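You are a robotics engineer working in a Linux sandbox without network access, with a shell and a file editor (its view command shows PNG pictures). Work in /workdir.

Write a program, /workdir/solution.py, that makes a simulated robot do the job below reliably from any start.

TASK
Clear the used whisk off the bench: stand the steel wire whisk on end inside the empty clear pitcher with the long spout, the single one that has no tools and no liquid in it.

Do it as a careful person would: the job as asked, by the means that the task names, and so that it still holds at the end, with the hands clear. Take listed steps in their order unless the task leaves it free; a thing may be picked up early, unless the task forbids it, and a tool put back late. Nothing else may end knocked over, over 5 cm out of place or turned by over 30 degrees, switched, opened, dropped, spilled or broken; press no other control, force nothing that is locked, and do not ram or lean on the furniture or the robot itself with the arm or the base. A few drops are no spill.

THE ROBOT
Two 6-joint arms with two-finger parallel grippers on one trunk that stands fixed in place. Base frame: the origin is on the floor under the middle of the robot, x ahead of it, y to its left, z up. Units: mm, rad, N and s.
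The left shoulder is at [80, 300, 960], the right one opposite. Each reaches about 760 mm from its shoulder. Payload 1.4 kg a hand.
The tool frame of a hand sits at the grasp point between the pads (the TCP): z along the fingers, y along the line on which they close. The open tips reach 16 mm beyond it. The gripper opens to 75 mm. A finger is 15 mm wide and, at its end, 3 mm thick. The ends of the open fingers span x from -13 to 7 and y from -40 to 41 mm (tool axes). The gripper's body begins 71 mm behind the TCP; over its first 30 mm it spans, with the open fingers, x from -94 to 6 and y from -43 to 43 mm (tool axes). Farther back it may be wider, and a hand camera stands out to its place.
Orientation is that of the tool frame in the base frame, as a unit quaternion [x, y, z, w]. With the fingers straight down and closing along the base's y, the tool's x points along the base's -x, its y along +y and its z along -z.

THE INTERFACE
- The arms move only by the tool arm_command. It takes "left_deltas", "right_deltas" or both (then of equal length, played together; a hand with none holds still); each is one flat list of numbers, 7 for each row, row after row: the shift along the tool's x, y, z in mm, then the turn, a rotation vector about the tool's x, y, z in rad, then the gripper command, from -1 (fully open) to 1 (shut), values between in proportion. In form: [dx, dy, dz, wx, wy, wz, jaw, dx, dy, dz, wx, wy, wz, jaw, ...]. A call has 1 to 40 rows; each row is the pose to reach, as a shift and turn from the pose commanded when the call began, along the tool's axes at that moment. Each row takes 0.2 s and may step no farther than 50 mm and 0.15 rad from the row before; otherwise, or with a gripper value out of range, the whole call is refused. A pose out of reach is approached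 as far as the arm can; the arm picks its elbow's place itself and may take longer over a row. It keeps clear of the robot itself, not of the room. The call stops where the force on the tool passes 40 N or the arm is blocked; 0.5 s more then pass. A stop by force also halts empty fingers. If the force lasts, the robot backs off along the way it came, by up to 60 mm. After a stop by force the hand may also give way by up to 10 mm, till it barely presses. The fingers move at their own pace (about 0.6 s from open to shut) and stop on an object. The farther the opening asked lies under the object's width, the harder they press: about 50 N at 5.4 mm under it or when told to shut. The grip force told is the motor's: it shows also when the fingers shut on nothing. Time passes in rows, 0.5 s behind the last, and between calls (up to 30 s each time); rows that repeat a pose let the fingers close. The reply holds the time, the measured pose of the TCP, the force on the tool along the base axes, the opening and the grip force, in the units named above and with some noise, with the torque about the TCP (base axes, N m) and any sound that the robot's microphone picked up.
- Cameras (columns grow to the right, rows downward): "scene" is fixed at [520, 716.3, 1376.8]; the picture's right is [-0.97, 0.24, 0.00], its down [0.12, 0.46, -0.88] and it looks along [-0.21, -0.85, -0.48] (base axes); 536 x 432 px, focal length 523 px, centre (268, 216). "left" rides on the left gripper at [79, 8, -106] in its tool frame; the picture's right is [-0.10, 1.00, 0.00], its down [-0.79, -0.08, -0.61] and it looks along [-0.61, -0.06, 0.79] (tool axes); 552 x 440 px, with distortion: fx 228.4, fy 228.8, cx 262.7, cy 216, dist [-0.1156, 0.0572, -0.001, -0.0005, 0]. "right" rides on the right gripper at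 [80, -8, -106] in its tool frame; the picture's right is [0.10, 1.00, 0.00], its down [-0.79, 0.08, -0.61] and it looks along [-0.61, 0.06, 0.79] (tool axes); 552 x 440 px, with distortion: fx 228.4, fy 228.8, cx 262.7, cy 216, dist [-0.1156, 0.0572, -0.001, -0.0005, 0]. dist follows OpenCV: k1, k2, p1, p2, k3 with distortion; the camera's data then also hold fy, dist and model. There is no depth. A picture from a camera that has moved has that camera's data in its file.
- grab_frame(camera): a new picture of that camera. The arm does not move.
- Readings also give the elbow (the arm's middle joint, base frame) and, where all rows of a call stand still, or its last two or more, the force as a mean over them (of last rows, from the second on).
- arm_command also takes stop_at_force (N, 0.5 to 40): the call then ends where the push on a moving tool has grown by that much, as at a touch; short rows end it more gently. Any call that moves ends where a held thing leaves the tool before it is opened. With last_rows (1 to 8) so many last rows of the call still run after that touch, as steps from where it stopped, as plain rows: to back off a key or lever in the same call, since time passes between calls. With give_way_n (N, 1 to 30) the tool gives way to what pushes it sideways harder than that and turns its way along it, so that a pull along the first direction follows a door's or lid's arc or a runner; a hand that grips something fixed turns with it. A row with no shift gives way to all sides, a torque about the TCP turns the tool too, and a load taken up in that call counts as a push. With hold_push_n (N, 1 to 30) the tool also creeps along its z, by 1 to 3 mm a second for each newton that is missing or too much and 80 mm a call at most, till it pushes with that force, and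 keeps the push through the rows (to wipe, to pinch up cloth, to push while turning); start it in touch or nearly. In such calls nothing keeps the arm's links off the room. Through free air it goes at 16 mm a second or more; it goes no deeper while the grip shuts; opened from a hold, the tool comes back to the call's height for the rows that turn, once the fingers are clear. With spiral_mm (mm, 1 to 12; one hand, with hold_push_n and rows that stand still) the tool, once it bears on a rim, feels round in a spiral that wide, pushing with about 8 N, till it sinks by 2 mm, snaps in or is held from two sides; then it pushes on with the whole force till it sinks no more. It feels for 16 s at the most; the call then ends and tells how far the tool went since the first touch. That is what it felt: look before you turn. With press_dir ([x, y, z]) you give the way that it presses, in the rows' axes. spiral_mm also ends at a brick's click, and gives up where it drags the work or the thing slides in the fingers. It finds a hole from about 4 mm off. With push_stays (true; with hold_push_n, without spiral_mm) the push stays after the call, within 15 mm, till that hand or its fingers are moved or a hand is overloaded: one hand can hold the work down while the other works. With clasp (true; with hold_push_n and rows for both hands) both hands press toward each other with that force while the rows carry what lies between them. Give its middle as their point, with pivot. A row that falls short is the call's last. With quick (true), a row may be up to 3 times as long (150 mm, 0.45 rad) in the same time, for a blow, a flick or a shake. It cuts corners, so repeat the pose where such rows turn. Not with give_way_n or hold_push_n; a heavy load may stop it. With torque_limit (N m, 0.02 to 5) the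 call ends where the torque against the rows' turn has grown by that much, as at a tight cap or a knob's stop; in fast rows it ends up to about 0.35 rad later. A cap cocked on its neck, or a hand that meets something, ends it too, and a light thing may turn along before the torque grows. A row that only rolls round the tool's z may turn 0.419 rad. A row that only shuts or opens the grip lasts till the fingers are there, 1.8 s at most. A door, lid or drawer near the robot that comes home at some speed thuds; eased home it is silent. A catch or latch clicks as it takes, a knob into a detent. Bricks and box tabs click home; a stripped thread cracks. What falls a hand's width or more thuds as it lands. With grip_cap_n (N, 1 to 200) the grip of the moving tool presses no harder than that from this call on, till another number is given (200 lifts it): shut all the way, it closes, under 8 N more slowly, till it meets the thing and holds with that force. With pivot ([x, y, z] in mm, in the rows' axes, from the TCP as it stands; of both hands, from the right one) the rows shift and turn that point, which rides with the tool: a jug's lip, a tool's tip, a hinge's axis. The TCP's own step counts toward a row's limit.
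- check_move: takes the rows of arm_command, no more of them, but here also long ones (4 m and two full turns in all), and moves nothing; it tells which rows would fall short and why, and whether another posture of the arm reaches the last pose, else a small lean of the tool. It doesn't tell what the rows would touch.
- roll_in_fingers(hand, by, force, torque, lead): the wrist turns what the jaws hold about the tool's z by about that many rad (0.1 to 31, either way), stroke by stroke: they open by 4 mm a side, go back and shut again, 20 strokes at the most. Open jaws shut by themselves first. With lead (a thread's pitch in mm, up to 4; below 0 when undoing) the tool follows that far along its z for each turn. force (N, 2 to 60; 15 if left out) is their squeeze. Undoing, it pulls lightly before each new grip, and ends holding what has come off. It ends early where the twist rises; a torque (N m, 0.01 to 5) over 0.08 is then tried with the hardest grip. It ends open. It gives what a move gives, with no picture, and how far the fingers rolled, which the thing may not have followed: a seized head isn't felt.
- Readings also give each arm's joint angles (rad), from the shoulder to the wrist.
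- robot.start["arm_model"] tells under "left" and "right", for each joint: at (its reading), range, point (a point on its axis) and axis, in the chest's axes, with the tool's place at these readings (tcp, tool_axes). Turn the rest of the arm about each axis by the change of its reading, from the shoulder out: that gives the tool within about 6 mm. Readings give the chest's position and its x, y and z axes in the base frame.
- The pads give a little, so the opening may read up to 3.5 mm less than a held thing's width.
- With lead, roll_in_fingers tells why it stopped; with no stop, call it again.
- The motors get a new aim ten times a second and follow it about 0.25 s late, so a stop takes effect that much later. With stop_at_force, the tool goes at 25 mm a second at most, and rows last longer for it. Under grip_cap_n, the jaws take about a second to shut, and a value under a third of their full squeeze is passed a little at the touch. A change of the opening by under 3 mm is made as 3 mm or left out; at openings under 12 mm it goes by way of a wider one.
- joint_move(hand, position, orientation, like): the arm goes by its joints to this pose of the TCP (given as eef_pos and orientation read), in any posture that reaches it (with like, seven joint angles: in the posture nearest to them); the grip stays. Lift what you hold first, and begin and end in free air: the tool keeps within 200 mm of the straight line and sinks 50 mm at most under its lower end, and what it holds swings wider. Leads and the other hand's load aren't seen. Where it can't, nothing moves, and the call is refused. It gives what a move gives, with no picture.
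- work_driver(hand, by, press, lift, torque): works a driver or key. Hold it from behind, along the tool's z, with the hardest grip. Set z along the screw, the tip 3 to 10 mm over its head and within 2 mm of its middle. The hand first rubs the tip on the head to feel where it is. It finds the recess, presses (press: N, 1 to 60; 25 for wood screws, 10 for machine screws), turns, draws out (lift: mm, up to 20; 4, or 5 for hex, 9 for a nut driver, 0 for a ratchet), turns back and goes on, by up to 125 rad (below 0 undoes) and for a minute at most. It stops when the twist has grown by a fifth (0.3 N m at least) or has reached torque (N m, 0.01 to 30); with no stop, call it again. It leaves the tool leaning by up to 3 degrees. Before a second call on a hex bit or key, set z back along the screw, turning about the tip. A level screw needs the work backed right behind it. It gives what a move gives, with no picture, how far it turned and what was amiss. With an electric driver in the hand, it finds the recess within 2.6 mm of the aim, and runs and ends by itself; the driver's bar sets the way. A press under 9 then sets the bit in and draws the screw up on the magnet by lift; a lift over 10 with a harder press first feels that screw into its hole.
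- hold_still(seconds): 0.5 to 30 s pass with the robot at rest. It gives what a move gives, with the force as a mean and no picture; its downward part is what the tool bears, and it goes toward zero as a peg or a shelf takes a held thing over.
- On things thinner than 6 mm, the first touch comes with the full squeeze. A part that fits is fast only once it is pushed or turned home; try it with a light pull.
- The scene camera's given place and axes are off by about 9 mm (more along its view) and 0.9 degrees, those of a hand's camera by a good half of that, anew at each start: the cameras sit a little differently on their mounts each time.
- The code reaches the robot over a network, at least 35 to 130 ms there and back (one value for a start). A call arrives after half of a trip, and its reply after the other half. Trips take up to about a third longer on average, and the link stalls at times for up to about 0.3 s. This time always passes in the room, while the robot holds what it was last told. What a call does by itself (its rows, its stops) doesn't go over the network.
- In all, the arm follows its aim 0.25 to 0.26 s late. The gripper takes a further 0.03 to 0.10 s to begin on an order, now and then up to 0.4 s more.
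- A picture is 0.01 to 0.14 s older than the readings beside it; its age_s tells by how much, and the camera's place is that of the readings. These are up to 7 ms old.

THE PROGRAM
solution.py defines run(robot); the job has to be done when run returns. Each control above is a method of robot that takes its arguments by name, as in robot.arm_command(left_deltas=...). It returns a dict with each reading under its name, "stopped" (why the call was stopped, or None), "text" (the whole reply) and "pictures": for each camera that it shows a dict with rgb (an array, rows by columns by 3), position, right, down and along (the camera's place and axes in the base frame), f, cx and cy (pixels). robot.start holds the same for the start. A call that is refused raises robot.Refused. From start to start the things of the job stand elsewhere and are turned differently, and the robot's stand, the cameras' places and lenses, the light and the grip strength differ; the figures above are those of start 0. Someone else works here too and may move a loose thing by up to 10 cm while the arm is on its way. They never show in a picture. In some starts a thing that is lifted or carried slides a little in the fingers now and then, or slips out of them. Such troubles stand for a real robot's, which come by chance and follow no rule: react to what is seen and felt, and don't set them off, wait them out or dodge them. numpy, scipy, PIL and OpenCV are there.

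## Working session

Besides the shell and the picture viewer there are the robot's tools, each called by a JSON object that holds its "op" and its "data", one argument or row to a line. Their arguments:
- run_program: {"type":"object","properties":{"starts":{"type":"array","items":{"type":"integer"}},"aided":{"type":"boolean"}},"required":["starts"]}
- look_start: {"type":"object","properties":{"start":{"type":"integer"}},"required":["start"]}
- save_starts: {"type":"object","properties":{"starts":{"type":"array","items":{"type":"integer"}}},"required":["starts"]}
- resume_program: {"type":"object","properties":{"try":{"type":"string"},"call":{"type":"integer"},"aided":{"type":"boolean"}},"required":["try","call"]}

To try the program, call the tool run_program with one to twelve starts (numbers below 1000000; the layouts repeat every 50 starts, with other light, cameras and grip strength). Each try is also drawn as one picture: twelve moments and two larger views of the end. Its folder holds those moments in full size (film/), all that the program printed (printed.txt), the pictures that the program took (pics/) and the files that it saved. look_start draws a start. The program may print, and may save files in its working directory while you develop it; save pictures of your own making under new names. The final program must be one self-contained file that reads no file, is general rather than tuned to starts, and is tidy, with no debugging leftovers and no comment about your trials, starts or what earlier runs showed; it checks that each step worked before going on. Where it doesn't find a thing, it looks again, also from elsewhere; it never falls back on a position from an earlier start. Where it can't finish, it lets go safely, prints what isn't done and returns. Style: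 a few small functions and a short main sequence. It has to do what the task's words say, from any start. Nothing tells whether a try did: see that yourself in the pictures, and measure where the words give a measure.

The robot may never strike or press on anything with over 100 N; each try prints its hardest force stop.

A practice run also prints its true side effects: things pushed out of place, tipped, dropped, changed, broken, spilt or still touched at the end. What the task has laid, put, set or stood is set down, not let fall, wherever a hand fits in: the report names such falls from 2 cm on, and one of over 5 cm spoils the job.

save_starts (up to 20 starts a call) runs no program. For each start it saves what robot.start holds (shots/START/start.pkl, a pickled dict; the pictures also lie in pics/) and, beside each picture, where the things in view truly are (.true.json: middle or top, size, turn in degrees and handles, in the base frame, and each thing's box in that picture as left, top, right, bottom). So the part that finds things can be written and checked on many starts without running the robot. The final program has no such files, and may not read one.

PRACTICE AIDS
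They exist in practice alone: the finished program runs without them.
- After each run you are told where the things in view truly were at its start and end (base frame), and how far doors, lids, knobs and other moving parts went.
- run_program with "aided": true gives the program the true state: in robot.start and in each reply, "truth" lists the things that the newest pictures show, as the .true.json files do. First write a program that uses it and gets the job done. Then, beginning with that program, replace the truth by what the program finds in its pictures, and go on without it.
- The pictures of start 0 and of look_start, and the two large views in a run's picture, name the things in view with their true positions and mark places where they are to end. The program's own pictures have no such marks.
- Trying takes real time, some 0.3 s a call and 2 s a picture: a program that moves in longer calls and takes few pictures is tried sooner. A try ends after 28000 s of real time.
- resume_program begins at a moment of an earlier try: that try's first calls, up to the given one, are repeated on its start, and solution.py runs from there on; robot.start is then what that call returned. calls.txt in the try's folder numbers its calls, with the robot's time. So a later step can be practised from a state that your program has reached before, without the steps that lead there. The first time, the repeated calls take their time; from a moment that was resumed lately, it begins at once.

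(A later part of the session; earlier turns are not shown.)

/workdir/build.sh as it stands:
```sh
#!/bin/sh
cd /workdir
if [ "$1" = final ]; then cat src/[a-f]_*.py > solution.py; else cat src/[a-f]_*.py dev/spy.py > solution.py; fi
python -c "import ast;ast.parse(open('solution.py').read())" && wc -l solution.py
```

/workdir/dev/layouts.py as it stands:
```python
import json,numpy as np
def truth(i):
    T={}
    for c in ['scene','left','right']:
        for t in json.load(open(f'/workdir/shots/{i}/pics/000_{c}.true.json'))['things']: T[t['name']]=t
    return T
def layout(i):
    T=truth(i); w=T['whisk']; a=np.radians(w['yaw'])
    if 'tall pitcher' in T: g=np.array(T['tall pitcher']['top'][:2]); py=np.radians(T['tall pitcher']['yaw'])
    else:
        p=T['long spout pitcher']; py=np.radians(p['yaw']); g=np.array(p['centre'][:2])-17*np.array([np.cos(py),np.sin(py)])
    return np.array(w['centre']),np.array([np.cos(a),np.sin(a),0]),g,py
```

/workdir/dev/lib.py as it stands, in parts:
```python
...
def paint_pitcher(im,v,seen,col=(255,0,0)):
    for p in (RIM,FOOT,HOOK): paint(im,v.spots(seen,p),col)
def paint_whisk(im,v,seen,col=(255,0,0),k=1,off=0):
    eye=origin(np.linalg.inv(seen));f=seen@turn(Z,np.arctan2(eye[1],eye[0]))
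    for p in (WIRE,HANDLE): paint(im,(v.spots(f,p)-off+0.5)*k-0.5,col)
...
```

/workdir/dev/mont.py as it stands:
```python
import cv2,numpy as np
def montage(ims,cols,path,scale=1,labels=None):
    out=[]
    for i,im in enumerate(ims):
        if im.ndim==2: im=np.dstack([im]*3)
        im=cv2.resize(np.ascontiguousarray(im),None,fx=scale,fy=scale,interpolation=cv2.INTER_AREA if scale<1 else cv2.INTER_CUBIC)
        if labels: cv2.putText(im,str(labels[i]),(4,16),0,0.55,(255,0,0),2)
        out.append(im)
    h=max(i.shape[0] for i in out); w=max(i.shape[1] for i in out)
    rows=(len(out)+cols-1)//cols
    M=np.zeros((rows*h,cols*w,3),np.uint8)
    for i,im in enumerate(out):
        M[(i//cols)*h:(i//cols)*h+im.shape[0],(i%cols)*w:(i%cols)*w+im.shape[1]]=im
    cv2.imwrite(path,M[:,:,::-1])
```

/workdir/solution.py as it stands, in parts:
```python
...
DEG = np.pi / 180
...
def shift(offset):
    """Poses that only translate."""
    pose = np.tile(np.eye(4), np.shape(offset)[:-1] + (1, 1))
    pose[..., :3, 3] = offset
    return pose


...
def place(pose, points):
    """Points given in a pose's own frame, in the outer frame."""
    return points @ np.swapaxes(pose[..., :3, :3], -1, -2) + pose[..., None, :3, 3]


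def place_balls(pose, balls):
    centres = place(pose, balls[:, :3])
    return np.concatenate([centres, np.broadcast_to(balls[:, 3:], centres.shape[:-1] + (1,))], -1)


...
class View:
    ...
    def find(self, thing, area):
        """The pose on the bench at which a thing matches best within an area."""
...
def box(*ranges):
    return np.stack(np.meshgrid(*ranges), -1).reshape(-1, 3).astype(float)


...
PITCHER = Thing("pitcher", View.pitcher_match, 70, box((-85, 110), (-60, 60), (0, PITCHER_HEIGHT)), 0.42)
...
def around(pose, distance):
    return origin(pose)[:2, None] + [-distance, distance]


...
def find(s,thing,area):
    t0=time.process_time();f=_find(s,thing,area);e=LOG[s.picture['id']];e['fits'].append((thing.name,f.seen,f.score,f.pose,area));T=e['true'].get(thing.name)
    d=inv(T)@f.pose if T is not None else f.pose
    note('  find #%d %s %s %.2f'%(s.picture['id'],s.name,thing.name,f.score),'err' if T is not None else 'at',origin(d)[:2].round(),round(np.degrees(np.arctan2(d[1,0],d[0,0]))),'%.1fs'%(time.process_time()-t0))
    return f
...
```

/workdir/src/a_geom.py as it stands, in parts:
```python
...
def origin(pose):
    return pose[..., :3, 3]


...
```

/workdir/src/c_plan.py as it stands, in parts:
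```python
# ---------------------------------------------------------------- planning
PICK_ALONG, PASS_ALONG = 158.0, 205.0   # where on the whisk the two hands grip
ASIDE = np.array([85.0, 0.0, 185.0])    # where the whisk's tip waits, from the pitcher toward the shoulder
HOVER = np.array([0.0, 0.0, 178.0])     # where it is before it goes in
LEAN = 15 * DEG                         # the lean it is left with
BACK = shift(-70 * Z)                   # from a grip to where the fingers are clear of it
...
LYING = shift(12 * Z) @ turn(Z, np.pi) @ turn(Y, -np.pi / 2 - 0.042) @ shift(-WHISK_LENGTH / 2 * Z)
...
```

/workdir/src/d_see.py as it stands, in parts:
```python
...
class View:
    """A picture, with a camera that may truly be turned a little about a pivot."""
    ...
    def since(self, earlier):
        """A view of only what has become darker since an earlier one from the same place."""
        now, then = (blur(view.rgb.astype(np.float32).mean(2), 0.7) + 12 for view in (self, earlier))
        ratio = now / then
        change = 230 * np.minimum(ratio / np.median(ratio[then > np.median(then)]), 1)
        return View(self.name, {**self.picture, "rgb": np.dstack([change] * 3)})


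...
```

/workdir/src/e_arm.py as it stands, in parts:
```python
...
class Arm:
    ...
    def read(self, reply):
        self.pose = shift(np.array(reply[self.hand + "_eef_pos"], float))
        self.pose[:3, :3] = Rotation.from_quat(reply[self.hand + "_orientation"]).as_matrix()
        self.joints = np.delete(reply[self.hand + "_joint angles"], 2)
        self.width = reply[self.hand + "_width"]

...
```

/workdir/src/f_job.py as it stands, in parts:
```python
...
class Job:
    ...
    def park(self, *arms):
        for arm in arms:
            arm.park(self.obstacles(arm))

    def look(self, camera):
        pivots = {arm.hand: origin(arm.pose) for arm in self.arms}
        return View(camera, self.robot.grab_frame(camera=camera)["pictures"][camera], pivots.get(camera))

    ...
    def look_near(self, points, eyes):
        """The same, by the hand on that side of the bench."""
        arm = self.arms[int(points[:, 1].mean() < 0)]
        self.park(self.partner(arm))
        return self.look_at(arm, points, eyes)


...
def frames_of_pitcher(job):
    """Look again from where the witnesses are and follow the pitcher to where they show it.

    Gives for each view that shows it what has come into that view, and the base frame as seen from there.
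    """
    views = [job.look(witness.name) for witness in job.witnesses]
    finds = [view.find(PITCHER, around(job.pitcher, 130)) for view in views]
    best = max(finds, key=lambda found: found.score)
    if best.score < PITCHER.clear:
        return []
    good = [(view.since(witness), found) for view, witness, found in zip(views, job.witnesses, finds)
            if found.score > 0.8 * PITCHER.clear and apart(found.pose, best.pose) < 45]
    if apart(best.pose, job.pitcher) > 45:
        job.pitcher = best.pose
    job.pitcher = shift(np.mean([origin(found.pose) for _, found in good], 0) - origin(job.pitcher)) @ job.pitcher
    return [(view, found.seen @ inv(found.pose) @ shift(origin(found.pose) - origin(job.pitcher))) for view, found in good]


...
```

```bash
cd /workdir; grep -v touch_down runs/010_start18/trace.txt | cut -c1-190; echo; grep -v touch_down runs/010_start19/trace.txt | cut -c1-190 | sed -n 1,95p
```

```text
1.8 move_out<step_back l [ 285.  300. 1006.] F [-2. -1. -2.] w 75.1  ([556.0, 248.0, 912.0], 55.0)  [529. -70.]
3.5 move_out<step_back r [ 285. -303. 1006.] F [-1.  1. -4.] w 75.1  ([556.0, 248.0, 912.0], 55.0)  [529. -70.]
5.2 travel<park<park l [ 293.  250. 1138.] F [ 2. -2.  3.] w 75.1  ([556.0, 248.0, 912.0], 55.0)  [529. -70.]
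6.8 travel<park<park r [ 289. -252. 1135.] F [-1. -1. -2.] w 75.1  ([556.0, 248.0, 912.0], 55.0)  [529. -70.]
look #0 scene attempt [ 117.  112. 2197.]
look #1 left attempt [ 180.  288. 1184.]
look #2 right attempt [ 172. -292. 1185.]
  find #0 scene pitcher 0.86 err [ 7. 12.] -1 1.6s
  find #1 left pitcher 0.48 err [-25.  15.] 9 1.6s
  find #2 right pitcher 0.50 err [7. 5.] 13 1.6s
15.7 travel<look_near<locate r [ 408. -194. 1161.] F [-4.  1. -5.] w 75.1  ([556.0, 248.0, 912.0], 55.0)  [529. -70.]
16.8 set_jaw<look_near<locate r [ 408. -194. 1161.] F [-3.  0. -3.] w 75.1  ([556.0, 248.0, 912.0], 55.0)  [529. -70.]
look #3 right look_near<locate [ 348. -160. 1275.]
  find #3 right pitcher 0.80 err [4. 1.] 1 0.6s
  find #0 scene whisk 0.63 err [-13.   5.] 4 1.5s
  find #1 left whisk 0.70 err [ 4. 22.] 3 1.5s
  find #2 right whisk 0.60 err [-60.   1.] 1 1.4s
25.5 travel<park<park<look_near<locate r [ 292. -250. 1141.] F [ 2. -1.  4.] w 75.1  ([556.0, 248.0, 912.0], 55.0)  [529. -70.]
27.6 travel<look_near<locate l [ 486.  283. 1109.] F [ 2. -0.  3.] w 75.1  ([556.0, 248.0, 912.0], 55.0)  [529. -70.]
28.7 set_jaw<look_near<locate l [ 486.  283. 1109.] F [-2.  1. -1.] w 75.1  ([556.0, 248.0, 912.0], 55.0)  [529. -70.]
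look #4 left look_near<locate [ 377.  314. 1167.]
  find #4 left whisk 0.68 err [ 12. -15.] 3 0.7s
33.5 travel<pick_up l [584. 274. 990.] F [-9.  2. -3.] w 59.8  ([556.0, 248.0, 912.0], 55.0)  [529. -70.]
look #5 left aim_at_handle<pick_up [ 602.  311. 1110.]
  refit aim_at_handle near_match [5] 0.48 [0.56] shift [-14.  -9. -20.] tilt [0. 3.]
34.9 go_exactly<aim_at_handle<pick_up l [566. 262. 980.] F [11. -4.  4.] w 59.8  ([556.0, 248.0, 912.0], 55.0)  [529. -70.]
35.7 go_exactly<aim_at_handle<pick_up l [565. 261. 984.] F [-4.  1. -5.] w 59.8  ([556.0, 248.0, 912.0], 55.0)  [529. -70.]
look #6 left aim_at_handle<pick_up [ 588.  296. 1104.]
  refit aim_at_handle near_match [6] 0.55 [0.6] shift [-15.  -1.  -1.] tilt [ 7. -0.]
37.0 go_exactly<aim_at_handle<pick_up l [565. 261. 980.] F [ 8. -2.  3.] w 59.8  ([556.0, 248.0, 912.0], 55.0)  [529. -70.]
37.8 go_exactly<aim_at_handle<pick_up l [564. 260. 983.] F [-4.  1. -4.] w 59.8  ([556.0, 248.0, 912.0], 55.0)  [529. -70.]
38.5 go_exactly<aim_at_handle<pick_up l [564. 259. 990.] F [-4.  2. -3.] w 59.8  ([556.0, 248.0, 912.0], 55.0)  [529. -70.]
39.6 go_exactly<move_in<pick_up l [574. 270. 943.] F [ 6. -2.  3.] w 59.8  ([556.0, 248.0, 912.0], 55.0)  [529. -70.]
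45.5 pick_up l [576. 270. 918.] F [-6.  2.  1.] w 12.9  ([559.0, 247.0, 912.0], 55.0)  [529. -70.]
46.7 set_jaw<pick_up l [576. 270. 918.] F [-6.  1. -0.] w 12.9  ([559.0, 247.0, 912.0], 55.0)  [529. -70.]
48.0 move_out<pick_up l [564. 261. 986.] F [-1.  1. -3.] w 12.9  ([548.0, 239.0, 979.0], 55.0) [-0. -1. 12.] [529. -70.]
look #7 scene hand_over [ 117.  112. 2197.]
  find #7 scene pitcher 0.86 err [ 7. 12.] -1 0.5s
56.6 travel<hand_over l [ 594.  248. 1017.] F [-1. -0.  0.] w 0.0 stopped in row 28 (left hand): the held thing left the tool; the commanded pose is now the measured one ([640.0, 240.0, 912.
PRINT Setback: the whisk left the left hand
58.1 set_jaw<step_back l [ 594.  248. 1017.] F [-2. -1. -1.] w 55.1  ([640.0, 240.0, 912.0], -112.0)  [529. -70.]
60.9 travel<park<park l [ 293.  249. 1143.] F [-0.  1. -2.] w 55.1  ([640.0, 240.0, 912.0], -112.0)  [529. -70.]
look #8 scene attempt [ 117.  112. 2197.]
look #9 left attempt [ 179.  287. 1187.]
look #10 right attempt [ 173. -289. 1188.]
  find #8 scene pitcher 0.86 err [ 7. 11.] -1 1.3s
  find #9 left pitcher 0.47 err [-24.  13.] 7 1.3s
  find #10 right pitcher 0.57 err [2. 5.] 1 1.3s
68.8 travel<look_near<locate r [ 360. -205. 1172.] F [ 1. -2.  2.] w 75.1  ([640.0, 240.0, 912.0], -112.0)  [529. -70.]
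69.9 set_jaw<look_near<locate r [ 361. -206. 1172.] F [0. 0. 2.] w 75.1  ([640.0, 240.0, 912.0], -112.0)  [529. -70.]
look #11 right look_near<locate [ 285. -176. 1278.]
  find #11 right pitcher 0.75 err [4. 2.] 0 0.6s
  find #8 scene whisk 0.71 err [  8. -12.] -5 1.6s
  find #9 left whisk 0.71 err [ -7. -21.] -6 1.6s
  find #10 right whisk 0.61 err [29. -9.] 2 1.5s
78.7 travel<park<park<look_near<locate r [ 293. -249. 1138.] F [ 1. -0. -2.] w 75.1  ([640.0, 240.0, 912.0], -112.0)  [529. -70.]
81.0 travel<look_near<locate l [ 529.  269. 1113.] F [-10.   0.  -8.] w 55.1  ([640.0, 240.0, 912.0], -112.0)  [529. -70.]
82.2 set_jaw<look_near<locate l [ 528.  269. 1113.] F [-5.  0. -4.] w 55.1  ([640.0, 240.0, 912.0], -112.0)  [529. -70.]
look #12 left look_near<locate [ 412.  301. 1154.]
  find #12 left whisk 0.73 err [-11.  11.] 2 0.6s
86.7 travel<pick_up l [614. 196. 985.] F [10. -1.  4.] w 59.8  ([640.0, 240.0, 912.0], -112.0)  [529. -70.]
look #13 left aim_at_handle<pick_up [ 544.  109. 1044.]
  refit aim_at_handle near_match [13] 0.70 [0.73] shift [ 0. 16. -1.] tilt [-1.  1.]
88.0 go_exactly<aim_at_handle<pick_up l [598. 201. 975.] F [11. -2.  3.] w 59.8  ([640.0, 240.0, 912.0], -112.0)  [529. -70.]
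88.7 go_exactly<aim_at_handle<pick_up l [598. 204. 983.] F [-3.  1. -2.] w 59.8  ([640.0, 240.0, 912.0], -112.0)  [529. -70.]
look #14 left aim_at_handle<pick_up [ 529.  117. 1043.]
  refit aim_at_handle near_match [14] 0.76 [0.77] shift [ 3.  2. -1.] tilt [0. 0.]
90.0 go_exactly<aim_at_handle<pick_up l [595. 204. 977.] F [ 9. -2.  2.] w 59.8  ([640.0, 240.0, 912.0], -112.0)  [529. -70.]
90.8 go_exactly<aim_at_handle<pick_up l [597. 205. 989.] F [-4.  1. -2.] w 59.8  ([640.0, 240.0, 912.0], -112.0)  [529. -70.]
91.5 go_exactly<aim_at_handle<pick_up l [597. 205. 980.] F [ 6. -1.  2.] w 59.8  ([640.0, 240.0, 912.0], -112.0)  [529. -70.]
92.5 go_exactly<move_in<pick_up l [617. 213. 955.] F [-6.  0.  0.] w 59.8  ([640.0, 240.0, 912.0], -112.0)  [529. -70.]
93.2 go_exactly<move_in<pick_up l [619. 213. 949.] F [1. 0. 2.] w 59.8  ([640.0, 240.0, 912.0], -112.0)  [529. -70.]
98.2 pick_up l [622. 213. 920.] F [1. 0. 3.] w 12.9  ([639.0, 242.0, 912.0], -113.0)  [529. -70.]
99.4 set_jaw<pick_up l [622. 213. 920.] F [-1.  0.  3.] w 12.9  ([639.0, 242.0, 912.0], -113.0)  [529. -70.]
100.7 move_out<pick_up l [594. 205. 970.] F [-5.  0. -5.] w 12.9  ([610.0, 236.0, 960.0], -112.0) [-2. -0. 11.] [529. -70.]
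look #15 scene hand_over [ 117.  112. 2197.]
  find #15 scene pitcher 0.86 err [ 6. 12.] -1 0.5s
104.1 travel<hand_over l [ 598.  180. 1037.] F [1. 0. 1.] w 0.0 stopped in row 5 (left hand): the held thing left the tool; the commanded pose is now the measured one ([608.0, 164.0, 912.0],
PRINT Setback: the whisk left the left hand
105.7 set_jaw<step_back l [ 597.  180. 1037.] F [-1. -0. -1.] w 55.1  ([609.0, 163.0, 912.0], -135.0)  [529. -70.]
108.8 travel<park<park l [ 292.  249. 1140.] F [-2. -0. -4.] w 55.1  ([609.0, 163.0, 912.0], -135.0)  [529. -70.]
look #16 scene attempt [ 117.  112. 2197.]
look #17 left attempt [ 179.  288. 1185.]
look #18 right attempt [ 176. -289. 1187.]
  find #16 scene pitcher 0.86 err [ 7. 12.] -1 1.3s
  find #17 left pitcher 0.47 err [-25.  12.] 7 1.3s
  find #18 right pitcher 0.56 err [2. 5.] 1 1.3s
116.5 travel<look_near<locate r [ 404. -170. 1188.] F [-1.  1. -0.] w 75.1  ([609.0, 163.0, 912.0], -135.0)  [529. -70.]
117.7 set_jaw<look_near<locate r [ 404. -170. 1188.] F [-1.  0. -2.] w 75.1  ([609.0, 163.0, 912.0], -135.0)  [529. -70.]
look #19 right look_near<locate [ 334. -117. 1289.]
  find #19 right pitcher 0.83 err [3. 2.] 0 0.6s
  find #16 scene whisk 0.68 err [13. -7.] -4 1.5s
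  find #17 left whisk 0.78 err [-11. -15.] -2 1.5s
  find #18 right whisk 0.63 err [29.  2.] 0 1.5s
126.2 travel<park<park<look_near<locate r [ 291. -248. 1139.] F [2. 0. 5.] w 75.1  ([609.0, 163.0, 912.0], -135.0)  [529. -70.]
128.2 travel<look_near<locate l [ 469.  198. 1101.] F [ 1. -1.  2.] w 55.1  ([609.0, 163.0, 912.0], -135.0)  [529. -70.]
129.3 set_jaw<look_near<locate l [ 470.  199. 1101.] F [-1.  0. -1.] w 55.1  ([609.0, 163.0, 912.0], -135.0)  [529. -70.]
look #20 left look_near<locate [ 385.  286. 1138.]
  find #20 left whisk 0.76 err [-7.  6.] -2 0.7s
133.7 travel<pick_up l [558. 125. 983.] F [-8.  3. -4.] w 60.2  ([609.0, 163.0, 912.0], -135.0)  [529. -70.]
look #21 left aim_at_handle<pick_up [ 461.   60. 1032.]
  refit aim_at_handle near_match [21] 0.70 [0.72] shift [ 4. 10. -6.] tilt [ 0. -3.]
135.0 go_exactly<aim_at_handle<pick_up l [559. 131. 979.] F [ 7. -4.  4.] w 60.2  ([609.0, 163.0, 912.0], -135.0)  [529. -70.]
135.7 go_exactly<aim_at_handle<pick_up l [561. 136. 984.] F [-2.  1. -1.] w 60.2  ([609.0, 163.0, 912.0], -135.0)  [529. -70.]
136.5 go_exactly<aim_at_handle<pick_up l [560. 134. 984.] F [1. 0. 2.] w 60.2  ([609.0, 163.0, 912.0], -135.0)  [529. -70.]
137.4 go_exactly<move_in<pick_up l [581. 145. 952.] F [ 3. -3.  3.] w 60.2  ([609.0, 163.0, 912.0], -135.0)  [529. -70.]
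138.2 go_exactly<move_in<pick_up l [582. 145. 939.] F [ 6. -3.  3.] w 60.2  ([609.0, 163.0, 912.0], -135.0)  [529. -70.]
143.1 pick_up l [585. 144. 918.] F [0. 0. 4.] w 12.9  ([608.0, 166.0, 912.0], -135.0)  [529. -70.]
144.2 set_jaw<pick_up l [585. 144. 918.] F [-0. -1.  3.] w 12.9  ([608.0, 166.0, 912.0], -135.0)  [529. -70.]
145.6 move_out<pick_up l [561. 135. 978.] F [-5.  2. -3.] w 12.9  ([585.0, 157.0, 971.0], -135.0) [-1.  0. 13.] [529. -70.]
look #22 scene hand_over [ 117.  112. 2197.]
  find #22 scene pitcher 0.86 err [ 8. 11.] -1 0.6s
150.8 travel<hand_over l [ 590.  234. 1087.] F [-6. -3. -3.] w 12.9  ([609.0, 233.0, 1067.0], -171.0) [ 3.  0. 19.] [529. -70.]
154.8 travel<hand_over r [ 522.  179. 1102.] F [-6. -7.  1.] w 72.1  ([609.0, 233.0, 1067.0], -171.0)  [529. -70.]
look #23 right hand_over [ 488.  102. 1000.]
  refit hand_over handle_match [23] 0.52 [0.58] shift [-9.  2. 22.] tilt [ 4. -1.]
156.1 hand_over r [ 512.  171. 1116.] F [ 5.  5. -1.] w 72.1  ([609.0, 233.0, 1067.0], -171.0)  [529. -70.]
157.2 go_exactly<move_in<hand_over r [ 557.  214. 1146.] F [ -9. -10.  -3.] w 72.1  ([609.0, 233.0, 1067.0], -171.0)  [529. -70.]
158.0 go_exactly<move_in<hand_over r [ 556.  214. 1142.] F [1. 2. 2.] w 72.1  ([609.0, 233.0, 1067.0], -171.0)  [529. -70.]
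158.7 go_exactly<move_in<hand_over r [ 555.  214. 1133.] F [2. 3. 1.] w 72.1  ([609.0, 233.0, 1067.0], -171.0)  [529. -70.]
160.7 set_jaw<hand_over r [ 553.  216. 1132.] F [1. 0. 1.] w 13.9  ([609.0, 233.0, 1067.0], -170.0)  [529. -70.]
164.5 set_jaw<let_go<hand_over l [ 591.  234. 1087.] F [-3. -1. -1.] w 55.1  ([609.0, 233.0, 1067.0], -170.0)  [529. -70.]
165.6 move_out<let_go<hand_over l [ 559.  290. 1116.] F [-10.  -8.  -5.] w 55.1  ([609.0, 233.0, 1067.0], -170.0)  [529. -70.]
170.7 travel<park<park<line_up l [ 291.  249. 1136.] F [ 0.  1. -1.] w 55.1  ([609.0, 232.0, 1066.0], -171.0)  [529. -70.]
174.8 travel<line_up r [ 453. -113. 1282.] F [-0. -1. -3.] w 13.9  ([458.0, -106.0, 1199.0], -153.0) [ 9. -6.  3.] [529. -70.]
look #24 scene line_up [ 117.  112. 2197.]
178.8 travel<line_up l [ 319.   -5. 1151.] F [ 1. -1. -1.] w 55.1  ([458.0, -106.0, 1199.0], -153.0)  [529. -70.]
180.0 set_jaw<line_up l [ 319.   -5. 1151.] F [1. 0. 1.] w 55.1  ([458.0, -106.0, 1199.0], -153.0)  [529. -70.]
look #25 left line_up [ 206.  -50. 1188.]
look #26 scene line_up [ 117.  112. 2197.]
181.6 go_exactly<line_up r [ 524.  -78. 1279.] F [-6. -4. -9.] w 13.9  ([531.0, -73.0, 1195.0], -153.0) [ 7. -6.  3.] [529. -70.]
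182.3 go_exactly<line_up r [ 522.  -76. 1282.] F [-3. -2. -6.] w 13.9  ([528.0, -70.0, 1199.0], -153.0) [ 7. -6.  3.] [529. -70.]
look #27 left frames_of_pitcher<line_up [ 206.  -50. 1188.]
look #28 scene frames_of_pitcher<line_up [ 117.  112. 2197.]
  find #27 left pitcher 0.50 err [-30. -11.] -2 0.6s
  find #28 scene pitcher 0.82 err [ 6. 12.] -1 0.5s
  refit sight_head head_match [27] 0.92 [0.93] shift [ 6. -3.  4.] tilt [-0.  1.]
184.8 go_exactly<line_up r [ 534.  -76. 1275.] F [-1.  1.  0.] w 13.9  ([538.0, -68.0, 1191.0], -142.0) [ 3. -1. -1.] [529. -70.]
185.6 go_exactly<line_up r [ 532.  -75. 1279.] F [-3. -2. -6.] w 13.9  ([537.0, -68.0, 1194.0], -142.0) [ 2. -2. -2.] [529. -70.]
187.6 go_exactly<move_in<stand_whisk r [ 601.  -89. 1126.] F [-12.  -2.  -8.] w 13.9  ([580.0, -77.0, 1044.0], -16.0) [ 3. -2. -2.] [529. -70.]
look #29 left frames_of_pitcher<stand_whisk [ 206.  -50. 1188.]
look #30 scene frames_of_pitcher<stand_whisk [ 117.  112. 2197.]
  find #29 left pitcher 0.52 err [-25. -11.] 1 0.6s
  find #30 scene pitcher 0.76 err [ 6. 11.] 0 0.6s
194.2 stand_whisk r [ 603.  -86. 1100.] F [-8. -2. -4.] w 13.9  ([584.0, -75.0, 1017.0], -20.0) [ 1. -2. -2.] [537. -68.]
198.0 set_jaw<let_go<stand_whisk r [ 603.  -87. 1100.] F [ 0. -0. -0.] w 54.7  ([587.0, -75.0, 1017.0], -18.0)  [537. -68.]
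199.4 move_out<let_go<stand_whisk r [ 558. -127. 1143.] F [8. 3. 5.] w 54.7  ([587.0, -75.0, 1017.0], -18.0)  [537. -68.]
look #31 left frames_of_pitcher<whisk_stands [ 206.  -50. 1188.]
look #32 scene frames_of_pitcher<whisk_stands [ 117.  112. 2197.]
  find #31 left pitcher 0.52 err [-27. -11.] 0 0.6s
  find #32 scene pitcher 0.77 err [ 6. 11.] 0 0.5s
  refit sight_head head_match [31] 0.43 [0.44] shift [-4.  1. 12.] tilt [1. 4.]
204.4 travel<park<park l [ 291.  249. 1140.] F [-0. -2. -0.] w 55.1  ([587.0, -75.0, 1017.0], -18.0)  [537. -68.]
206.6 travel<park<park r [ 295. -248. 1140.] F [2. 2. 1.] w 54.7  ([587.0, -75.0, 1017.0], -18.0)  [537. -68.]
PRINT The whisk stands in the pitcher.

0.8 move_out<step_back l [ 288.  299. 1034.] F [ 4. -0.  3.] w 75.1  ([474.0, 248.0, 912.0], -139.0)  [515. -22.]
1.5 move_out<step_back r [ 220. -462. 1033.] F [ 4. -1.  2.] w 75.1  ([474.0, 248.0, 912.0], -139.0)  [515. -22.]
3.1 travel<park<park l [ 288.  251. 1137.] F [-1.  1. -3.] w 75.1  ([474.0, 248.0, 912.0], -139.0)  [515. -22.]
5.1 travel<park<park r [ 290. -250. 1138.] F [-1. -1. -4.] w 75.1  ([474.0, 248.0, 912.0], -139.0)  [515. -22.]
look #0 scene attempt [ 275.   38. 1930.]
look #1 left attempt [ 172.  288. 1187.]
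look #2 right attempt [ 174. -290. 1188.]
  find #0 scene pitcher 0.86 err [-14.  12.] 0 1.6s
  find #1 left pitcher 0.46 err [ 10. -21.] -4 1.6s
  find #2 right pitcher 0.58 err [-4.  6.] 0 1.7s
14.3 travel<look_near<locate r [ 400. -124. 1182.] F [1. 0. 2.] w 75.1  ([474.0, 248.0, 912.0], -139.0)  [515. -22.]
15.5 set_jaw<look_near<locate r [ 400. -123. 1182.] F [-1. -2. -1.] w 75.1  ([474.0, 248.0, 912.0], -139.0)  [515. -22.]
look #3 right look_near<locate [ 412. -216. 1277.]
  find #3 right pitcher 0.71 err [-14. -11.] 4 0.5s
  find #0 scene whisk 0.73 err [0. 3.] -1 1.5s
  find #1 left whisk 0.68 err [ 13. -17.] -1 1.4s
  find #2 right whisk 0.69 err [13.  9.] -2 1.4s
24.4 travel<park<park<look_near<locate r [ 291. -248. 1141.] F [3. 2. 5.] w 75.1  ([474.0, 248.0, 912.0], -139.0)  [515. -22.]
26.0 travel<look_near<locate l [ 387.  259. 1114.] F [-3.  2. -5.] w 75.1  ([474.0, 248.0, 912.0], -139.0)  [515. -22.]
27.2 set_jaw<look_near<locate l [ 387.  259. 1114.] F [-3.  1. -3.] w 75.1  ([474.0, 248.0, 912.0], -139.0)  [515. -22.]
look #4 left look_near<locate [ 280.  316. 1167.]
  find #4 left whisk 0.60 err [  3. -17.] -1 0.6s
31.7 travel<pick_up l [424. 229. 988.] F [ 2. -1.  1.] w 59.9  ([474.0, 248.0, 912.0], -139.0)  [515. -22.]
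look #5 left aim_at_handle<pick_up [ 350.  178. 1085.]
  refit aim_at_handle near_match [5] 0.67 [0.72] shift [  8. -18.   9.] tilt [-2.  2.]
33.0 go_exactly<aim_at_handle<pick_up l [428. 212. 987.] F [-8.  2. -4.] w 59.9  ([474.0, 248.0, 912.0], -139.0)  [515. -22.]
look #6 left aim_at_handle<pick_up [ 353.  163. 1085.]
  refit aim_at_handle near_match [6] 0.75 [0.77] shift [11. -1.  3.] tilt [-1.  0.]
34.3 go_exactly<aim_at_handle<pick_up l [428. 208. 988.] F [-1.  2. -0.] w 59.9  ([474.0, 248.0, 912.0], -139.0)  [515. -22.]
35.3 go_exactly<move_in<pick_up l [431. 208. 938.] F [ 2. -1.  2.] w 59.9  ([474.0, 248.0, 912.0], -139.0)  [515. -22.]
41.6 pick_up l [434. 208. 917.] F [ 4. -1.  6.] w 13.3  ([476.0, 246.0, 912.0], -139.0)  [515. -22.]
42.8 set_jaw<pick_up l [434. 208. 917.] F [ 4. -1.  6.] w 13.3  ([476.0, 246.0, 912.0], -139.0)  [515. -22.]
44.1 move_out<pick_up l [427. 208. 985.] F [-6.  1. -3.] w 13.3  ([469.0, 247.0, 975.0], -140.0) [ -6.   4. -15.] [515. -22.]
look #7 scene hand_over [ 275.   38. 1930.]
  find #7 scene pitcher 0.85 err [-14.  12.] 0 0.5s
49.6 travel<hand_over l [ 525.  239. 1071.] F [6. 3. 1.] w 13.3  ([561.0, 258.0, 1021.0], -134.0) [-10.   2. -20.] [515. -22.]
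54.9 travel<hand_over r [ 444.  206. 1093.] F [ -4. -10.  -0.] w 72.2  ([561.0, 258.0, 1021.0], -134.0)  [515. -22.]
look #8 right hand_over [ 354.  244. 1003.]
  refit hand_over handle_match [8] 0.47 [0.55] shift [-11.  -8. -21.] tilt [ 3. -4.]
56.0 hand_over r [ 461.  213. 1086.] F [-1.  1. -1.] w 72.2  ([561.0, 258.0, 1021.0], -134.0)  [515. -22.]
57.2 go_exactly<move_in<hand_over r [ 530.  213. 1095.] F [ -8. -11.  -2.] w 72.2  ([561.0, 258.0, 1021.0], -134.0)  [515. -22.]
58.0 go_exactly<move_in<hand_over r [ 533.  215. 1093.] F [-2. -2.  1.] w 72.2  ([561.0, 258.0, 1021.0], -134.0)  [515. -22.]
59.9 set_jaw<hand_over r [ 534.  214. 1091.] F [-4. -4.  0.] w 13.7  ([561.0, 259.0, 1020.0], -134.0)  [515. -22.]
62.9 set_jaw<let_go<hand_over l [ 526.  240. 1071.] F [1. 0. 0.] w 55.1  ([561.0, 259.0, 1020.0], -134.0)  [515. -22.]
64.0 move_out<let_go<hand_over l [ 491.  296. 1091.] F [-4. -5. -3.] w 55.1  ([561.0, 259.0, 1020.0], -134.0)  [515. -22.]
69.7 travel<park<park<line_up l [ 290.  251. 1137.] F [-1.  1. -6.] w 55.1  ([562.0, 259.0, 1020.0], -134.0)  [515. -22.]
73.6 travel<line_up r [ 427.  -64. 1282.] F [4. 0. 5.] w 13.7  ([427.0, -59.0, 1196.0], -152.0) [ 3. -1.  1.] [515. -22.]
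look #9 scene line_up [ 275.   38. 1930.]
77.0 travel<line_up l [ 365.  152. 1168.] F [2. 0. 4.] w 55.1  ([426.0, -59.0, 1196.0], -152.0)  [515. -22.]
78.2 set_jaw<line_up l [ 365.  152. 1168.] F [ 0. -1.  1.] w 55.1  ([426.0, -59.0, 1196.0], -152.0)  [515. -22.]
look #10 left line_up [ 253.  152. 1240.]
look #11 scene line_up [ 275.   38. 1930.]
79.8 go_exactly<line_up r [ 494.  -17. 1278.] F [ -6.  -4. -11.] w 13.7  ([495.0, -12.0, 1192.0], -151.0) [ 4. -0.  1.] [515. -22.]
80.5 go_exactly<line_up r [ 498.  -14. 1280.] F [ 2. -0.  0.] w 13.7  ([499.0, -9.0, 1194.0], -151.0) [ 4. -1.  0.] [515. -22.]
look #12 left frames_of_pitcher<line_up [ 253.  152. 1240.]
look #13 scene frames_of_pitcher<line_up [ 275.   38. 1930.]
  find #12 left pitcher 0.64 err [ 14. -14.] -3 0.6s
  find #13 scene pitcher 0.48 err [-13.   9.] 0 0.6s
  refit sight_head head_match [12] 0.65 [0.66] shift [ 6.  3. -9.] tilt [ 6. -1.]
83.1 go_exactly<line_up r [ 504.  -36. 1286.] F [ -8.  -3. -10.] w 13.7  ([496.0, -23.0, 1200.0], -101.0) [ 5. -5.  9.] [515. -22.]
83.9 go_exactly<line_up r [ 504.  -37. 1290.] F [-4. -2. -6.] w 13.7  ([497.0, -23.0, 1204.0], -102.0) [ 5. -6.  9.] [515. -22.]
86.1 go_exactly<move_in<stand_whisk r [ 540.   31. 1148.] F [2. 1. 0.] w 13.7  ([522.0, 18.0, 1063.0], 50.0) [ 1. -6.  8.] [515. -22.]
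86.9 go_exactly<move_in<stand_whisk r [ 546.   38. 1134.] F [-2. -1.  0.] w 13.7  ([526.0, 24.0, 1048.0], 51.0) [ 2. -6.  7.] [515. -21.]
87.7 go_exactly<move_in<stand_whisk r [ 545.   37. 1138.] F [-3. -2. -1.] w 13.7  ([527.0, 24.0, 1053.0], 51.0) [ 1. -6.  8.] [515. -20.]
look #14 left frames_of_pitcher<stand_whisk [ 254.  152. 1240.]
look #15 scene frames_of_pitcher<stand_whisk [ 275.   38. 1930.]
  find #14 left pitcher 0.58 err [ 15. -15.] -4 0.5s
  find #15 scene pitcher 0.32 err [ 32. 163.] -78 0.5s
94.3 stand_whisk r [ 546.   38. 1108.] F [-7. -5. -7.] w 13.7  ([528.0, 24.0, 1022.0], 52.0) [ 1. -6.  7.] [519. -13.]
98.1 set_jaw<let_go<stand_whisk r [ 546.   37. 1107.] F [ 1. -0.  1.] w 55.1  ([544.0, 28.0, 1016.0], 35.0)  [519. -13.]
99.5 move_out<let_go<stand_whisk r [ 501.    9. 1160.] F [6. 4. 4.] w 55.1  ([544.0, 28.0, 1016.0], 35.0)  [519. -13.]
look #16 left frames_of_pitcher<whisk_stands [ 254.  152. 1240.]
look #17 scene frames_of_pitcher<whisk_stands [ 275.   38. 1930.]
  find #16 left pitcher 0.62 err [ 15. -13.] -3 0.6s
  find #17 scene pitcher 0.27 err [11. 57.] -66 0.6s
  refit sight_head head_match [16] 0.36 [0.48] shift [-36.   5.  13.] tilt [-9. -8.]
104.0 travel<park<park l [ 290.  249. 1137.] F [ 1.  1. -1.] w 55.1  ([544.0, 28.0, 1016.0], 35.0)  [519. -13.]
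106.3 travel<park<park r [ 290. -255. 1141.] F [2. 2. 4.] w 55.1  ([544.0, 28.0, 1016.0], 35.0)  [519. -13.]
look #18 scene attempt [ 275.   38. 1930.]
look #19 left attempt [ 174.  287. 1186.]
look #20 right attempt [ 171. -296. 1185.]
  find #18 scene pitcher 0.74 err [-13.  11.] 0 1.3s
  find #19 left pitcher 0.52 err [  8. -25.] -1 1.3s
  find #20 right pitcher 0.67 err [-3.  6.] 0 1.3s
114.9 travel<look_near<locate r [ 397. -132. 1194.] F [1. 0. 2.] w 55.1  ([544.0, 28.0, 1016.0], 35.0)  [519. -13.]
116.1 set_jaw<look_near<locate r [ 397. -131. 1194.] F [-1. -1. -1.] w 55.1  ([544.0, 28.0, 1016.0], 35.0)  [519. -13.]
look #21 right look_near<locate [ 419. -223. 1289.]
  find #21 right pitcher 0.63 err [-12. -14.] 3 0.6s
  find #18 scene whisk 0.48 err [419. 263.] 116 1.6s
  find #19 left whisk 0.47 err [174.  47.] -17 1.6s
  find #20 right whisk 0.49 err [312. 115.] 35 1.6s
125.7 travel<park<park<look_near<locate r [ 288. -254. 1139.] F [ 2. -1.  4.] w 55.1  ([544.0, 28.0, 1016.0], 35.0)  [519. -13.]
127.9 travel<look_near<locate l [ 558.  276. 1103.] F [-5. -0. -3.] w 55.1  ([544.0, 28.0, 1016.0], 35.0)  [519. -13.]
129.0 set_jaw<look_near<locate l [ 558.  277. 1103.] F [-1. -0. -0.] w 55.1  ([544.0, 28.0, 1016.0], 35.0)  [519. -13.]
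look #22 left look_near<locate [ 428.  298. 1113.]
```

```bash
cd /workdir; cat >> dev/lib.py <<'E'
def load(run): return pickle.load(open(glob.glob('/workdir/runs/'+run)[0]+'/log.pkl','rb'))
def view_of(e): return View(e['cam'],e['pic'],None if e['cam']=='scene' else origin(e['pose'][e['cam']]))
def painted(e,rgb=None,only=None):
    v=View.__new__(View);v.picture=e['pic'];im=np.ascontiguousarray(e['pic']['rgb'] if rgb is None else rgb).astype(np.uint8).copy();lab=''
    for name,seen,m,g,*_ in e['fits']:
        if only and name not in only: continue
        lab+=' %s%.2f'%(name[0],m)
        if name=='pitcher': paint_pitcher(im,v,seen,(0,160,255))
        elif name=='whisk': paint_whisk(im,v,seen@LYING)
        else: paint_whisk(im,v,seen)
    return im,lab
E
cat > dev/pics.py <<'E'
# pics.py RUN ids cols scale   (id 'a-b': difference of a since b; 'ar': raw)
exec(open('/workdir/dev/lib.py').read())
ims=[];lab=[]
for spec in sys.argv[3:]:
    run,ids=spec.split(':');L=load(run)
    for i in ids.split(','):
        if '-' in i:
            a,b=map(int,i.split('-'));im,l=painted(L[a],view_of(L[a]).since(view_of(L[b])).rgb,['refit'])
        elif i[-1]=='r': im,l=L[int(i[:-1])]['pic']['rgb'],''
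        else: im,l=painted(L[int(i)])
        ims.append(im);lab.append(run.split('start')[-1]+' #'+i+l)
montage(ims,int(sys.argv[1]),'/workdir/view/a.png',float(sys.argv[2]),lab)
E
python dev/pics.py 3 0.95 010_start19:12,12-10,16,16-10,17r,17-11 010_start18:27-25,31,31-25
```

```text
(no output)
```

View /workdir/view/a.png

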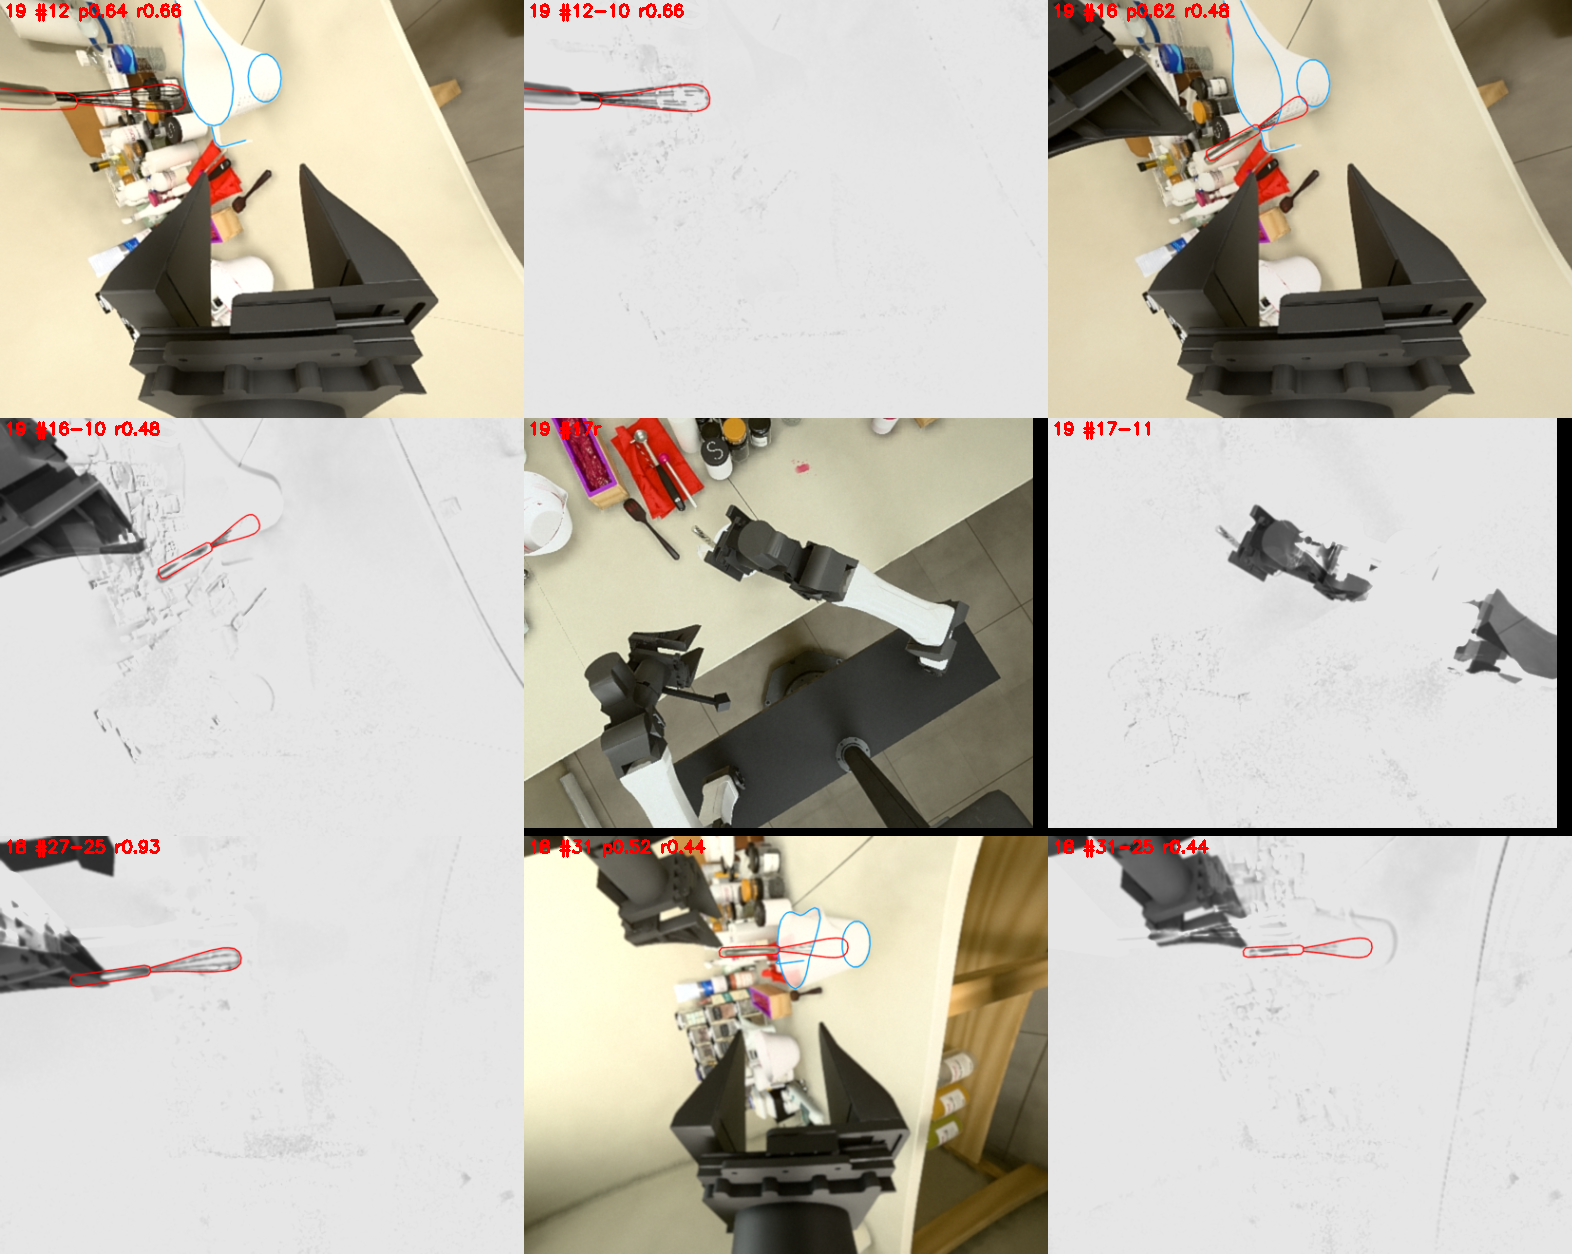

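```bash
cd /workdir; grep -E "find .* whisk" runs/010_start19/trace.txt | awk '{print $2,$3,$5}' | tr '\n' ';'; python - <<'E'
def sub(f,a,b):
    s=open(f).read(); assert a in s,(f,a); open(f,'w').write(s.replace(a,b,1))
sub('src/c_plan.py','158.0, 205.0','154.0, 206.0')
sub('src/c_plan.py','LEAN = 15 * DEG','LEAN = 12 * DEG')
sub('src/f_job.py','''    job.pitcher = shift(np.mean([origin(found.pose) for _, found in good], 0) - origin(job.pitcher)) @ job.pitcher
''','''    job.pitcher = shift(sum(origin(found.pose) - origin(job.pitcher) for _, found in good) / (len(good) + 1)) @ job.pitcher
''')
E
cat > dev/endviews.py <<'E'
_stand=stand_whisk
def stand_whisk(job,holder,down):
    _stand(job,holder,down);job.rel=holder
def whisk_stands(job):
    if not hasattr(job,'rel'): return False
    things=job.things
    job.things=lambda:np.r_[things(),place_balls(job.pitcher,np.array([[0,0,185,90.]]))]
    job.park(job.rel);frames_of_pitcher(job);eyes=[]
    for k in range(2):
        v=job.look_near(place(job.pitcher,box((-75,75),(-75,75),(0,200))),eyes);eyes.append(v.eye);v.find(PITCHER,around(job.pitcher,60))
    job.park(*job.arms);job.look('scene').find(PITCHER,around(job.pitcher,60))
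    return True
E
./build.sh; cat dev/endviews.py >> solution.py
```

```text
#0 scene 0.73;#1 left 0.68;#2 right 0.69;#4 left 0.60;#18 scene 0.48;#19 left 0.47;#20 right 0.49;#22 left 0.44;#23 left 0.45;#24 left 0.38;#25 left 0.45;#26 left 0.49;#27 right 0.51;#28 left 0.42;#29 left 0.44;#30 left 0.45;#31 right 0.62;#32 left 0.42;#33 left 0.43;#34 left 0.41;#35 scene 0.48;#36 left 0.50;#37 right 0.57;#39 left 0.44;#40 left 0.49;#41 left 0.47;#42 left 0.45;#43 left 0.47;#44 left 0.52;#45 right 0.41;#46 right 0.59;#47 left 0.39;#48 left 0.54;#49 left 0.45;#50 left 0.50;#51 left 0.37;#52 right 0.42;#53 right 0.41;#54 scene 0.49;#55 left 0.48;#56 right 0.57;#58 left 0.43;#59 left 0.41;#60 left 0.51;#61 left 0.49;#62 left 0.47;#63 left 0.48;#64 right 0.47;#65 right 0.63;#66 left 0.43;#67 left 0.49;#68 left 0.48;#69 left 0.48;#70 left 0.37;#71 right 0.43;#72 right 0.41;#73 scene 0.50;#74 left 0.47;#75 right 0.53;#77 left 0.47;#78 left 0.43;#79 left 0.46;#80 left 0.53;#81 left 0.47;#82 right 0.65;#83 left 0.47;#84 left 0.47;#85 left 0.49;#86 left 0.53;#87 left 0.40;#88 right 0.62;#89 left 0.45;#90 left 0.50;#91 left 0.56;#92 scene 0.49;#93 left 0.51;#94 right 0.56;#96 left 0.45;#97 left 0.49;#98 left 0.49;#99 left 0.49;#100 left 0.44;#101 left 0.46;#102 right 0.39;#103 right 0.58;#104 left 0.55;#105 right 0.52;#106 right 0.39;#107 left 0.51;#108 left 0.37;#109 right 0.59;#110 left 0.44;#111 left 0.50;#112 left 0.54;973 solution.py
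```

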